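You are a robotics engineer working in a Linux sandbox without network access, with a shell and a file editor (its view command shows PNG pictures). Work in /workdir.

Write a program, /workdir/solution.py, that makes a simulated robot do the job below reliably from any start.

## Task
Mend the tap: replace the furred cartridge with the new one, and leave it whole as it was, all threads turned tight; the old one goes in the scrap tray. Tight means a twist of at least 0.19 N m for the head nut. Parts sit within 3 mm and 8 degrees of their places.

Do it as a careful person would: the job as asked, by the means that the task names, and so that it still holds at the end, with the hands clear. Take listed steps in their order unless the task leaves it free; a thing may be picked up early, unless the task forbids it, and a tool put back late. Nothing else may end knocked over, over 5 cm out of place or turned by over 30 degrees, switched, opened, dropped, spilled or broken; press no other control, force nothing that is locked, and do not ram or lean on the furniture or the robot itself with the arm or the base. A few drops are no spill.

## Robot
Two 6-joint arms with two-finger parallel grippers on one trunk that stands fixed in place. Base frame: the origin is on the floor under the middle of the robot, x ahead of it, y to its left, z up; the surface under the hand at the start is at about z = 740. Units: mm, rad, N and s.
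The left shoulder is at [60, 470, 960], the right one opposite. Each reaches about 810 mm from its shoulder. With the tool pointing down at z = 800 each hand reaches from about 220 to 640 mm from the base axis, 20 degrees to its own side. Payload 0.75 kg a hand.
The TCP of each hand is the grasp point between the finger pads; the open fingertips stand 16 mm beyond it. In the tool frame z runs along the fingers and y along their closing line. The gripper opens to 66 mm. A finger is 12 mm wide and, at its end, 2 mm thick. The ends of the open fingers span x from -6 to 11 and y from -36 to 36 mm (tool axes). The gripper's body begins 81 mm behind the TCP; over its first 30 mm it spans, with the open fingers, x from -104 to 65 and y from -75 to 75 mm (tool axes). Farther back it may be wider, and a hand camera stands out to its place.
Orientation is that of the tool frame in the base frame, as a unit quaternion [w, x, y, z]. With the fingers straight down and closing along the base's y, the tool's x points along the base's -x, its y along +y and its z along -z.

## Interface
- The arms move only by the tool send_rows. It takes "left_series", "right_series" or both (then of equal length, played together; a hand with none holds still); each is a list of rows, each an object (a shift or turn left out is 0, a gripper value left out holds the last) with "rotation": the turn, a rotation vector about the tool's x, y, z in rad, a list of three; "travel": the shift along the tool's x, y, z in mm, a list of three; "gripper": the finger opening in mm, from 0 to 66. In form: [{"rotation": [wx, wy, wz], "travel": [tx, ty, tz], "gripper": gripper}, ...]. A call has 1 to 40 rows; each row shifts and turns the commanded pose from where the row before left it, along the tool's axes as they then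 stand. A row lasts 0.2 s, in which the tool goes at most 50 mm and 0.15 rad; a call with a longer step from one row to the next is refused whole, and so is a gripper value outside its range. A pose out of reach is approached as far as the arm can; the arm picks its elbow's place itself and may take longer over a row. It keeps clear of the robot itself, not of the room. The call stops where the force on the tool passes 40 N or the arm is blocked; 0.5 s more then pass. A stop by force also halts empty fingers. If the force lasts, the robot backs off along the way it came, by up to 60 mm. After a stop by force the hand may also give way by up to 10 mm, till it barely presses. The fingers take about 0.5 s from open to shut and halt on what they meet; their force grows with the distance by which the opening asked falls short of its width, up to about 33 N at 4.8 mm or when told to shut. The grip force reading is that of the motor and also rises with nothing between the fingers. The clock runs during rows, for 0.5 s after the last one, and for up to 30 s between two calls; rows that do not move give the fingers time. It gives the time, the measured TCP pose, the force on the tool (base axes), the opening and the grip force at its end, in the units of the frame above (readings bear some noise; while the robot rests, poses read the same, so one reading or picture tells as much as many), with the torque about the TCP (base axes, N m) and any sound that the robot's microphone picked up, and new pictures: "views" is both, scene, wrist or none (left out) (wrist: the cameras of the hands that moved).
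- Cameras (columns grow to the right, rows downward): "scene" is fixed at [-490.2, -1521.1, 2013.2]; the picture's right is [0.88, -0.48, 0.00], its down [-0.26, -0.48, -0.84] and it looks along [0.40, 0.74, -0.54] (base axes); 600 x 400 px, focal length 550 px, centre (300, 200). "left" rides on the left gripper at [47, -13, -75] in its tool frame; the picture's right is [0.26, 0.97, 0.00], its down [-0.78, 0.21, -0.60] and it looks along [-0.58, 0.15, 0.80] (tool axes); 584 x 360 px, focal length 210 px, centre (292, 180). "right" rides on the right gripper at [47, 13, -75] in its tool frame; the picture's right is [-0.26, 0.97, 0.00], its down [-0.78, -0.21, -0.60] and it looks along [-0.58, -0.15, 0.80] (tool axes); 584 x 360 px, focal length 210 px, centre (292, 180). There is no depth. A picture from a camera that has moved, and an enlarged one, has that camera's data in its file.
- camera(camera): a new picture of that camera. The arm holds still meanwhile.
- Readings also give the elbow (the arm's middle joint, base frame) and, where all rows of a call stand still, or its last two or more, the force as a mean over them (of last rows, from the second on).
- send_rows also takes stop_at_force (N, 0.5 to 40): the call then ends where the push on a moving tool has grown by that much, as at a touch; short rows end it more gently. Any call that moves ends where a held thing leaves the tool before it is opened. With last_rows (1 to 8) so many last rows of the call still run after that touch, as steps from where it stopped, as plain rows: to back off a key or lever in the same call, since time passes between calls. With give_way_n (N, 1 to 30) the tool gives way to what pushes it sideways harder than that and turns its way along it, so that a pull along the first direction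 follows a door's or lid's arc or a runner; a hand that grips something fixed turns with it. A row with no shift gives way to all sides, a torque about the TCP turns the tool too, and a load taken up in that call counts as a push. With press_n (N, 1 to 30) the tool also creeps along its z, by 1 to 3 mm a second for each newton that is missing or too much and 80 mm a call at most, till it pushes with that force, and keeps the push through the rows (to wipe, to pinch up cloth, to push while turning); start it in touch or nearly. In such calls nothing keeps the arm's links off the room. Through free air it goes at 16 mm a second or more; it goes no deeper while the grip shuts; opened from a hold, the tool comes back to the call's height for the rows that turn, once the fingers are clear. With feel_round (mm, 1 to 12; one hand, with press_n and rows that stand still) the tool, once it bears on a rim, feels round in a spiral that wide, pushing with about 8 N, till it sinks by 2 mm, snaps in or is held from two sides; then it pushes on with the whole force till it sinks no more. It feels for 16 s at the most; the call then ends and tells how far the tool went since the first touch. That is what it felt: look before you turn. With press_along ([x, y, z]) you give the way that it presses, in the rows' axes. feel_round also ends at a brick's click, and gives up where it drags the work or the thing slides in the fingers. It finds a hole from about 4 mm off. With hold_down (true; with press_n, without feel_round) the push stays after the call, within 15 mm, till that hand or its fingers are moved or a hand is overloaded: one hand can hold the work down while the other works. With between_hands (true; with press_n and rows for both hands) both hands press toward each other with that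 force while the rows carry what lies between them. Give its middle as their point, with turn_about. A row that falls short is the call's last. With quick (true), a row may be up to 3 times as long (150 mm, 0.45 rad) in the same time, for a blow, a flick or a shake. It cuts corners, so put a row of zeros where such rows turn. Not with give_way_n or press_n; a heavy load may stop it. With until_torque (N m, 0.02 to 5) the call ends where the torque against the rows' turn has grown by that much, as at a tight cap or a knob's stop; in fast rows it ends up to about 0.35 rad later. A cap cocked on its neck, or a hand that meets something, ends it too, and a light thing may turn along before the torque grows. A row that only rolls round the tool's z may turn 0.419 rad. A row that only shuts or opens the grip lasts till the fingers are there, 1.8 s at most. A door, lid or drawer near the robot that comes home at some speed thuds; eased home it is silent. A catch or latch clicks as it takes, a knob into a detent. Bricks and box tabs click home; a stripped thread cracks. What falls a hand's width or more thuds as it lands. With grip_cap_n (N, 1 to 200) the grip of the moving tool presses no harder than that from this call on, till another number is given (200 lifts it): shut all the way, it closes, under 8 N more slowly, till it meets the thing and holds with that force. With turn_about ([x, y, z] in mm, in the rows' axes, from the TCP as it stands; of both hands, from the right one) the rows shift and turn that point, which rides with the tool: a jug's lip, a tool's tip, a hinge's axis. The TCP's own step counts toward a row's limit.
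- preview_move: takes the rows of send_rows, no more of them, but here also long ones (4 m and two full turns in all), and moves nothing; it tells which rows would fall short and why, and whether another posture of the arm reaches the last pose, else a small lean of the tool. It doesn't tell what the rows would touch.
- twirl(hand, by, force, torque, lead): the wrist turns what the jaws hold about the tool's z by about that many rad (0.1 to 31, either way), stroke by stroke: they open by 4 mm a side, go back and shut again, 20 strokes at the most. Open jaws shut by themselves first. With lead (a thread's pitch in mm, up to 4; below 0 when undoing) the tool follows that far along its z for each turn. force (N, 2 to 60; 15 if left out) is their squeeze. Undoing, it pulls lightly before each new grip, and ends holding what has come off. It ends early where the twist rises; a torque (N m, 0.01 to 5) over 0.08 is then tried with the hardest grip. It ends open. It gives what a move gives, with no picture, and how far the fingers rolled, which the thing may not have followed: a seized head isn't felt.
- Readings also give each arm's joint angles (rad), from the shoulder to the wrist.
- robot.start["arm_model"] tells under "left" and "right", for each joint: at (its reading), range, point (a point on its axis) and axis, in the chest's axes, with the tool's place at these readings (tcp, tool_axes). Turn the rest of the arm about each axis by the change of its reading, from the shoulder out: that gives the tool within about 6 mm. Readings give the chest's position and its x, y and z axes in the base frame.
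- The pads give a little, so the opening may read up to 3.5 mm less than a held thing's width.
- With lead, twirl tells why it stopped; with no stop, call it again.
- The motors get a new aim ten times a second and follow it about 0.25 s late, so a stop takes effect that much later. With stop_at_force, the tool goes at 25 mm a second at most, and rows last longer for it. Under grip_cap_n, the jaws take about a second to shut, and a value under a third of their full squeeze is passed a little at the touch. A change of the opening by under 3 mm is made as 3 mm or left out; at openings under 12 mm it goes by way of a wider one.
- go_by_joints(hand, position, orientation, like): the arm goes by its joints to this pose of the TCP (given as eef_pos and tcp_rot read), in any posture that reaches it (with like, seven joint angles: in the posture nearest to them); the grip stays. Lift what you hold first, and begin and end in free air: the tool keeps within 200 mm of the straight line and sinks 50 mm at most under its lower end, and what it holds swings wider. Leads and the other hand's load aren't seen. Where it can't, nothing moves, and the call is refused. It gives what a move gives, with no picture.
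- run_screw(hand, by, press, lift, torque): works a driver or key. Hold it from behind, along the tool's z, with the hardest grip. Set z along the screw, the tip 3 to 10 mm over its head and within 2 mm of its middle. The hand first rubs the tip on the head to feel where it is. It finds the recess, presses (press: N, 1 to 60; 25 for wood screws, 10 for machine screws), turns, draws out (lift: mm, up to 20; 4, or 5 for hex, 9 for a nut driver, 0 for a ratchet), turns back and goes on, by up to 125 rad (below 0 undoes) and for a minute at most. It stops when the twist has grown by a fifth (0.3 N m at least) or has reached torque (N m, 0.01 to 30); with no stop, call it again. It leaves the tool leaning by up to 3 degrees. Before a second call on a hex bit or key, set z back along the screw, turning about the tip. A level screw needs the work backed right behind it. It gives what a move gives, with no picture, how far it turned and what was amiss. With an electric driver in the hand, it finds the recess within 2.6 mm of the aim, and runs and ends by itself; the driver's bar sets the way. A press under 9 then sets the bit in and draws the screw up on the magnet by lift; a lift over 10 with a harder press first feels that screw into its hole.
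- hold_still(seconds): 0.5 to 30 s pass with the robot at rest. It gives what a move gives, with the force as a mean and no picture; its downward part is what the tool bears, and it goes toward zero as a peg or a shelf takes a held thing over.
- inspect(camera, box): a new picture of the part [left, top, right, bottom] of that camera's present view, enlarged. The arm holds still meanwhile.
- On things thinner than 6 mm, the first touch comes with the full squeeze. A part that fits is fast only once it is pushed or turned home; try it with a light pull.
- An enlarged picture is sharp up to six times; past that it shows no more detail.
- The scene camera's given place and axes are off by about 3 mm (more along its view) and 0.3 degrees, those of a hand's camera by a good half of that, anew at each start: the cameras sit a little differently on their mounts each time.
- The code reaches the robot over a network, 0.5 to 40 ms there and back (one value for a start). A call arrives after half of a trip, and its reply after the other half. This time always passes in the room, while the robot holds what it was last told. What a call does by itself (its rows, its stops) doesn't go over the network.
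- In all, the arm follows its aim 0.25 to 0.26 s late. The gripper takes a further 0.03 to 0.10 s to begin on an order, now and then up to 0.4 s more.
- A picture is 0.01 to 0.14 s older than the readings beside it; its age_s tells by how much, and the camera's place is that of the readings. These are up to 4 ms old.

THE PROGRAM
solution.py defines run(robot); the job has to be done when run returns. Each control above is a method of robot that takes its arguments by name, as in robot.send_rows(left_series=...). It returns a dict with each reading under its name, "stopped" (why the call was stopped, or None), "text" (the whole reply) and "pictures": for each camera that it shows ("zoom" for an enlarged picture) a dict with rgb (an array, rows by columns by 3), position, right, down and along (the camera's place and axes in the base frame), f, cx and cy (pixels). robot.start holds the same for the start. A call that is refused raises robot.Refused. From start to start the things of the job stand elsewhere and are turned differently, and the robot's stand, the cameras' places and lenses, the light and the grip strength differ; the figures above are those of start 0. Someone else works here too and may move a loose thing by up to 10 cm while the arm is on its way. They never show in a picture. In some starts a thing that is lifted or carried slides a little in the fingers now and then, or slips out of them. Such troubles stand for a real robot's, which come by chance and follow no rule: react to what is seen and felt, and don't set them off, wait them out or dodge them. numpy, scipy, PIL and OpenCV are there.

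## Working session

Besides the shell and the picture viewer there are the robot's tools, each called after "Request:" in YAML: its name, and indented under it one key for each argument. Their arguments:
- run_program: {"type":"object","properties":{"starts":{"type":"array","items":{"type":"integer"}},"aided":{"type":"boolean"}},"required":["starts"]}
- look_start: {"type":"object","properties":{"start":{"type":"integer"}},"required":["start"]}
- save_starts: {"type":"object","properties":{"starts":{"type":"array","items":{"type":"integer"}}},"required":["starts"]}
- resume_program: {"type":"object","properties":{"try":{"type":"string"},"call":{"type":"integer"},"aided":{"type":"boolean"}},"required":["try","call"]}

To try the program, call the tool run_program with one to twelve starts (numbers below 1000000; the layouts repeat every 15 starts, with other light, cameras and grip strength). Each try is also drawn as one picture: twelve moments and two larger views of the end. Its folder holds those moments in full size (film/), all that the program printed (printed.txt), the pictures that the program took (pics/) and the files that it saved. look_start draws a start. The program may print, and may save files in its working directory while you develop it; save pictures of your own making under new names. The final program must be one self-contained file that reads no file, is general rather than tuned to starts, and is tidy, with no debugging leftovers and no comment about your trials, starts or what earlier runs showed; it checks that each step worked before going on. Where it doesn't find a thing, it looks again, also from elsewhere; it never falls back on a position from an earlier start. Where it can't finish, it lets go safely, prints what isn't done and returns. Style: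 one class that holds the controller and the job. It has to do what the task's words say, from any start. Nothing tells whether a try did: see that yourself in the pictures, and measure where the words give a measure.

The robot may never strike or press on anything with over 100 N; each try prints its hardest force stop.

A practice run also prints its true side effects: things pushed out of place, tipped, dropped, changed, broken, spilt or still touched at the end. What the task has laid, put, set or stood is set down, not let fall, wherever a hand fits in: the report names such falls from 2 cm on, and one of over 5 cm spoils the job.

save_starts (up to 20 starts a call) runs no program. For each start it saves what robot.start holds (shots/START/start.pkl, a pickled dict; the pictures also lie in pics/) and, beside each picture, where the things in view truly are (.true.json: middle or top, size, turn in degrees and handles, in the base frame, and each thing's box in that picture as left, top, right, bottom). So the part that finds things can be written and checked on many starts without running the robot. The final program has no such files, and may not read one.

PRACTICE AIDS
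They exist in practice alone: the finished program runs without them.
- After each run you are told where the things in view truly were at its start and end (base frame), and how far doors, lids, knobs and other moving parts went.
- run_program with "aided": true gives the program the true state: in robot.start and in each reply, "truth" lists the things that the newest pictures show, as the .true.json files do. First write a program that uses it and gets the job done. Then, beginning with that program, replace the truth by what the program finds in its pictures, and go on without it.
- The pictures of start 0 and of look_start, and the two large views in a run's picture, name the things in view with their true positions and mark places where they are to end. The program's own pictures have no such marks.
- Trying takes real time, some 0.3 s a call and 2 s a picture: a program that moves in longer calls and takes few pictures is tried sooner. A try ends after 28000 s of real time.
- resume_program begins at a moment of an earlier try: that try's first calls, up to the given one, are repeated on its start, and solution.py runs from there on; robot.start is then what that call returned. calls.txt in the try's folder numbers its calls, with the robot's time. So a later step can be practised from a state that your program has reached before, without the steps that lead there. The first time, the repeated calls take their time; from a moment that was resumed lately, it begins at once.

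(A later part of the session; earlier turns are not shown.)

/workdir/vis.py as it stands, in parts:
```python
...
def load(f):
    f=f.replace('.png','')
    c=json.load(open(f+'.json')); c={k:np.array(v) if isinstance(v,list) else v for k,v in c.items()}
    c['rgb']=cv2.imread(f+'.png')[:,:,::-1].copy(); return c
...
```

View /tmp/m1.png

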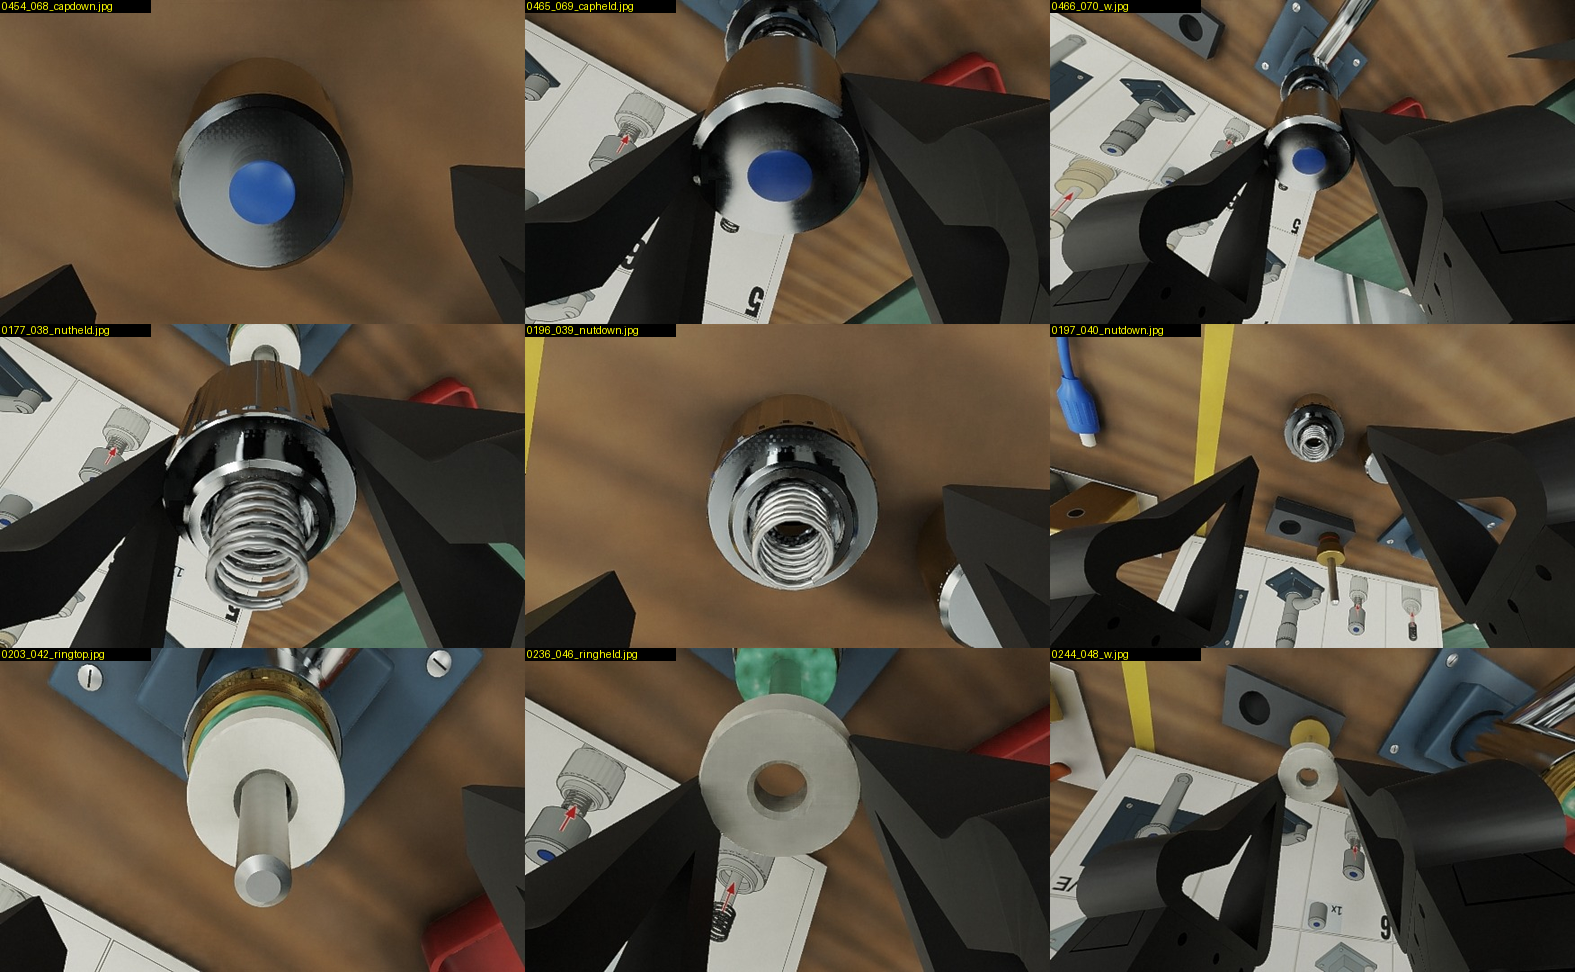

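View /tmp/m2.png

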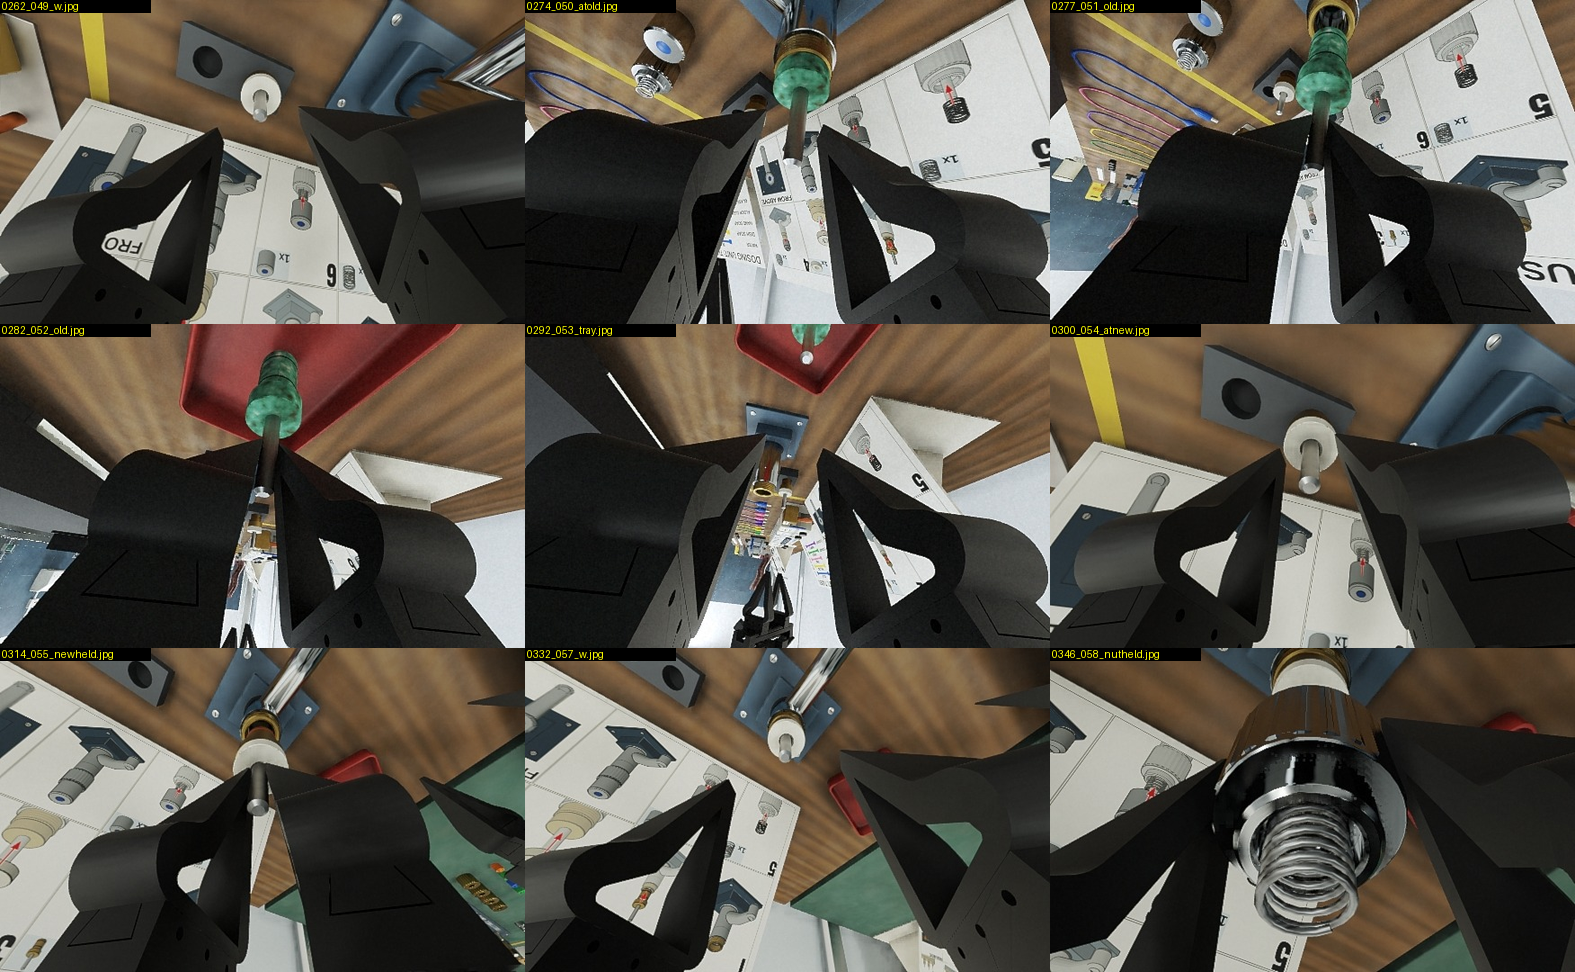

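```bash
cd /workdir && python3 - <<'E'
import pickle,json,glob
d=pickle.load(open('runs/013_start4/trace.pkl','rb'))
seen=set()
for t in d['trace']:
    for x in t['r'].get('truth') or []:
        k=(x['name'],round((x.get('tilt') or 0)/2))
        if k not in seen: seen.add(k); print(t['n'],x)
print([t['r']['text'] for t in d['trace'] if t['control']=='send_rows'][5])
E
ls shots/0/pics; cat shots/0/pics/*scene.true.json | head -60; cat runs/013_start4/printed.txt | head -60
```

```text
208 {'name': 'new cartridge', 'centre': [446.0, -175.0, 789.0], 'size': [31.0, 31.0, 91.0], 'yaw': -90.0, 'tilt': 0, 'foot_top_z': [744.0, 835.0]}
208 {'name': 'thrust ring', 'centre': [395.0, -40.0, 876.0], 'size': [31.0, 29.0, 9.0], 'yaw': -90.0, 'tilt': 0, 'foot_top_z': [872.0, 881.0]}
208 {'name': 'return spring', 'centre': [330.0, -246.0, 786.0], 'size': [19.0, 18.0, 22.0], 'yaw': 56.0, 'tilt': 0, 'foot_top_z': [775.0, 797.0]}
208 {'name': 'head nut', 'centre': [329.0, -246.0, 761.0], 'size': [44.0, 42.0, 43.0], 'yaw': 56.0, 'tilt': 0, 'foot_top_z': [740.0, 783.0]}
208 {'name': 'push cap', 'centre': [327.0, -180.0, 758.0], 'size': [39.0, 39.0, 37.0], 'yaw': -96.0, 'tilt': 0, 'foot_top_z': [740.0, 777.0]}
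208 {'name': 'furred cartridge', 'centre': [396.0, -40.0, 871.0], 'size': [31.0, 31.0, 91.0], 'yaw': -90.0, 'tilt': 0, 'foot_top_z': [826.0, 917.0]}
208 {'name': 'scrap', 'top': [414.0, 162.0, 744.0], 'size': [134.0, 104.0], 'yaw': -109.0}
208 {'name': 'scrap tray', 'centre': [414.0, 162.0, 755.0], 'size': [140.0, 110.0, 30.0], 'yaw': -109.0, 'tilt': 0, 'foot_top_z': [740.0, 770.0]}
208 {'name': 'leaflet', 'centre': [619.0, -127.0, 873.0], 'size': [420.0, 193.0, 265.0], 'yaw': -88.0, 'tilt': 0, 'foot_top_z': [740.0, 1005.0]}
208 {'name': 'blue connector', 'centre': [398.0, -424.0, 748.0], 'size': [17.0, 17.0, 58.0], 'yaw': -90.0, 'tilt': 90, 'foot_top_z': [740.0, 757.0]}
238 {'name': 'blue tube', 'centre': [270.0, -460.0, 743.0], 'corners': [[199.0, -431.0, 742.0], [200.0, -496.0, 742.0], [371.0, -496.0, 748.0], [371.0, -424.0, 748.0]], 'top_z': 748.0}
238 {'name': 'pink connector', 'centre': [398.0, -554.0, 748.0], 'size': [17.0, 17.0, 58.0], 'yaw': -90.0, 'tilt': 90, 'foot_top_z': [740.0, 757.0]}
364 {'name': 'return spring', 'centre': [397.0, -39.0, 904.0], 'size': [19.0, 18.0, 22.0], 'yaw': 63.0, 'tilt': 3, 'foot_top_z': [893.0, 916.0]}
364 {'name': 'head nut', 'centre': [397.0, -39.0, 880.0], 'size': [44.0, 42.0, 43.0], 'yaw': 67.0, 'tilt': 3, 'foot_top_z': [857.0, 903.0]}
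time: 290.0
left_eef_pos: [300.9, 105.3, 875.2]
left_tcp_rot: [0.269, 0.454, 0.837, -0.143]
left_wrist_force: [0.0, 0.7, 0.1]
left_torque: [0.04, -0.02, 0.01]
left_finger_gap: 65.9
left_finger_force: 0.0
left_joint angles: [0.988, 0.157, 0.0, 2.185, -0.002, 0.18, -0.005]
left_elbow: [118.0, 381.8, 1246.9]
right_eef_pos: [400.3, -44.3, 900.1]
right_tcp_rot: [-0.023, -0.421, 0.907, -0.003]
right_wrist_force: [1.8, 1.9, 3.1]
right_torque: [-0.11, 0.0, 0.05]
right_finger_gap: 18.2
right_finger_force: 0.0
right_joint angles: [0.892, 0.791, 0.0, 0.878, 0.012, 1.517, 0.021]
right_elbow: [219.9, -271.1, 1129.0]
right joints allow a turn about the tool's z of: [2.967, -2.967]
chest position: [-0.0, -0.1, 959.8]
chest axes: [[1.0, 0.0, 0.0], [0.0, 1.0, 0.0], [0.0, 0.0, 1.0]]
000_left.json
000_left.png
000_left.true.json
000_right.json
000_right.png
000_right.true.json
000_scene.json
000_scene.png
000_scene.true.json
{"time_s": 0.0, "things": [{"name": "new cartridge", "centre": [446.0, -225.0, 789.0], "size": [31.0, 31.0, 91.0], "yaw": -90.0, "tilt": 0, "foot_top_z": [744.0, 835.0], "box": [352, 230, 361, 249]}, {"name": "head nut", "centre": [396.0, -90.0, 871.0], "size": [44.0, 42.0, 43.0], "yaw": -90.0, "tilt": 0, "foot_top_z": [850.0, 893.0], "box": [320, 203, 332, 216]}, {"name": "push cap", "centre": [396.0, -90.0, 904.0], "size": [39.0, 39.0, 37.0], "yaw": -90.0, "tilt": 0, "foot_top_z": [885.0, 922.0], "box": [321, 193, 332, 208]}, {"name": "scrap", "top": [393.0, 121.0, 744.0], "size": [134.0, 104.0], "yaw": -94.0}, {"name": "scrap tray", "centre": [393.0, 121.0, 755.0], "size": [140.0, 110.0, 30.0], "yaw": -94.0, "tilt": 0, "foot_top_z": [740.0, 770.0], "box": [280, 197, 317, 218]}, {"name": "leaflet", "centre": [591.0, -19.0, 873.0], "size": [420.0, 193.0, 265.0], "yaw":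 -88.0, "tilt": 0, "foot_top_z": [740.0, 1005.0], "box": [312, 131, 410, 247]}]}   lower#216 16(-1.1,-2.0|3) 18(0.7,0.5|-1) 14(-0.8,0.6|3) 13(0.4,-0.3|-1) 13(1.3,0.3|5) 13(1.3,0.3|13) -> 12.9
ring top 142.88348960468159
#232 t=306 at r err=[ 0.9 -0.6 -0.2] [-0.1 -0.3  0.2] Fz=-1.6 Tz=0.03 gap=42.1
#233 t=307 grip r err=[ 0.6 -0.1 -0.3] [ 0.2 -0.2  0.1] Fz=-0.1 Tz=-0.01 gap=28.6
#235 t=309 up r p=[  3.7   3.3 217.8] Fz=-3.7 Tz=0.03 gap=28.6
      TRUE thrust ring [397.0, -40.0, 941.0] tilt 0 yaw -94.0 [937.0, 946.0]
      TRUE furred cartridge [396.0, -40.0, 871.0] tilt 0 yaw -91.0 [826.0, 917.0]
#243 t=316 over r err=[-0.2  0.1  0.5] [ 0.3 -0.  -0.5] Fz=-1.7 Tz=-0.09 gap=28.6
      TRUE thrust ring [446.0, -175.0, 849.0] tilt 1 yaw -109.0 [844.0, 853.0]
CHECKPOINT ringover 244
   lower#258 60(1.7,0.9|2) 54(-0.6,-0.2|3) 49(-1.2,-1.6|1) 49(0.3,1.2|1) 44(-0.1,-0.0|3) 40(-0.7,0.3|3) 35(-0.1,0.6|3) 31(0.0,0.6|2) 28(-0.4,-0.5|2) 24(0.8,2.1|1) 19(-0.2,0.2|2) 15(0.1,-1.0|3) 10(-0.5,0.6|3) 9(-0.2,0.2|8) -> 9.3
      TRUE new cartridge [446.0, -175.0, 789.0] tilt 0 yaw -90.0 [744.0, 835.0]
      TRUE thrust ring [445.0, -175.0, 795.0] tilt 0 yaw -108.0 [790.0, 799.0]
#273 t=343 atold l err=[ 0.4 -0.   0.9] [ 0.2  0.2 -0.1] Fz=0.6 Tz=0.01 gap=30.0
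#275 t=344 grip l err=[ 0.3  1.1 -0.8] [ 0.4  0.  -0.2] Fz=0.1 Tz=0.04 gap=7.8
      TRUE furred cartridge [397.0, -40.0, 924.0] tilt 1 yaw -91.0 [878.0, 969.0]
      TRUE furred cartridge [412.0, 160.0, 803.0] tilt 1 yaw -127.0 [757.0, 849.0]
   lower#288 21(-0.5,-1.7|1) 16(-0.0,0.0|2) 14(0.4,-1.5|1) 9(-1.3,0.0|1) 8(0.4,-0.9|2) 8(1.7,-2.5|8) -> 7.8
      TRUE furred cartridge [412.0, 158.0, 789.0] tilt 0 yaw -127.0 [744.0, 835.0]
#299 t=373 atnew r err=[-0.8 -0.3 -0.9] [-0.3  0.4 -0. ] Fz=-0.7 Tz=-0.03 gap=29.5
#301 t=374 grip r err=[-0.1  0.4 -1. ] [-0.1  0.2 -0.1] Fz=0.5 Tz=-0.08 gap=8.0
#313 t=387 over r err=[0.1 0.3 0.7] [ 0.  -0.1  0.1] Fz=-3.5 Tz=-0.06 gap=7.8
      TRUE new cartridge [396.0, -39.0, 919.0] tilt 0 yaw -76.0 [873.0, 964.0]
      TRUE thrust ring [396.0, -39.0, 924.0] tilt 0 yaw -94.0 [919.0, 928.0]
CHECKPOINT newover 315
   lower#328 51(1.5,-0.4|2) 46(0.0,-0.0|1) 43(0.4,-0.1|1) 38(0.3,-0.6|2) 36(-0.1,-0.3|2) 31(-0.1,-0.1|2) 26(0.1,-0.1|1) 21(-0.6,-0.4|2) 18(-0.3,-0.6|-0) 13(0.3,-0.8|-2) 15(-0.3,-0.0|-2) 8(-0.3,0.4|3) 8(-0.0,0.5|6) -> 7.7
      TRUE new cartridge [396.0, -40.0, 871.0] tilt 0 yaw -76.0 [826.0, 917.0]
      TRUE thrust ring [396.0, -40.0, 877.0] tilt 0 yaw -94.0 [872.0, 881.0]
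#338 t=412 nut r err=[-0.4  0.1  0.8] [0.1 0.1 0.3] Fz=-0.1 Tz=0.03 gap=43.3
#345 t=421 over r err=[0.4 0.5 0.3] [-0.1 -0.1  0.1] Fz=-0.7 Tz=0.06 gap=43.3
      TRUE return spring [398.0, -39.0, 969.0] tilt 0 yaw 69.0 [958.0, 980.0]
      TRUE head nut [398.0, -38.0, 944.0] tilt 0 yaw 69.0 [923.0, 966.0]
CHECKPOINT nutover 347
   lower#364 70(1.2,-0.3|1) 68(-0.2,0.8|0) 65(0.6,0.5|1) 62(1.3,0.3|-1) 62(-0.6,1.5|0) 52(0.7,-0.4|0) 47(-0.7,-1.0|-2) 44(-0.8,0.1|-0) 43(-0.2,0.5|-0) 39(-0.0,0.4|0) 35(-0.2,-0.5|2) 31(0.3,-0.2|3) 27(0.5,-0.3|3) 23(0.5,-0.3|2) 16(-0.8,-0.1|-0) 15(0.6,0.5|-2) 14(-0.1,0.5|9) -> 13.9
      TRUE return spring [396.0, -39.0, 904.0] tilt 3 yaw 63.0 [893.0, 916.0]
      TRUE head nut [396.0, -39.0, 880.0] tilt 3 yaw 67.0 [857.0, 903.0]
CHECKPOINT nuton 366
```

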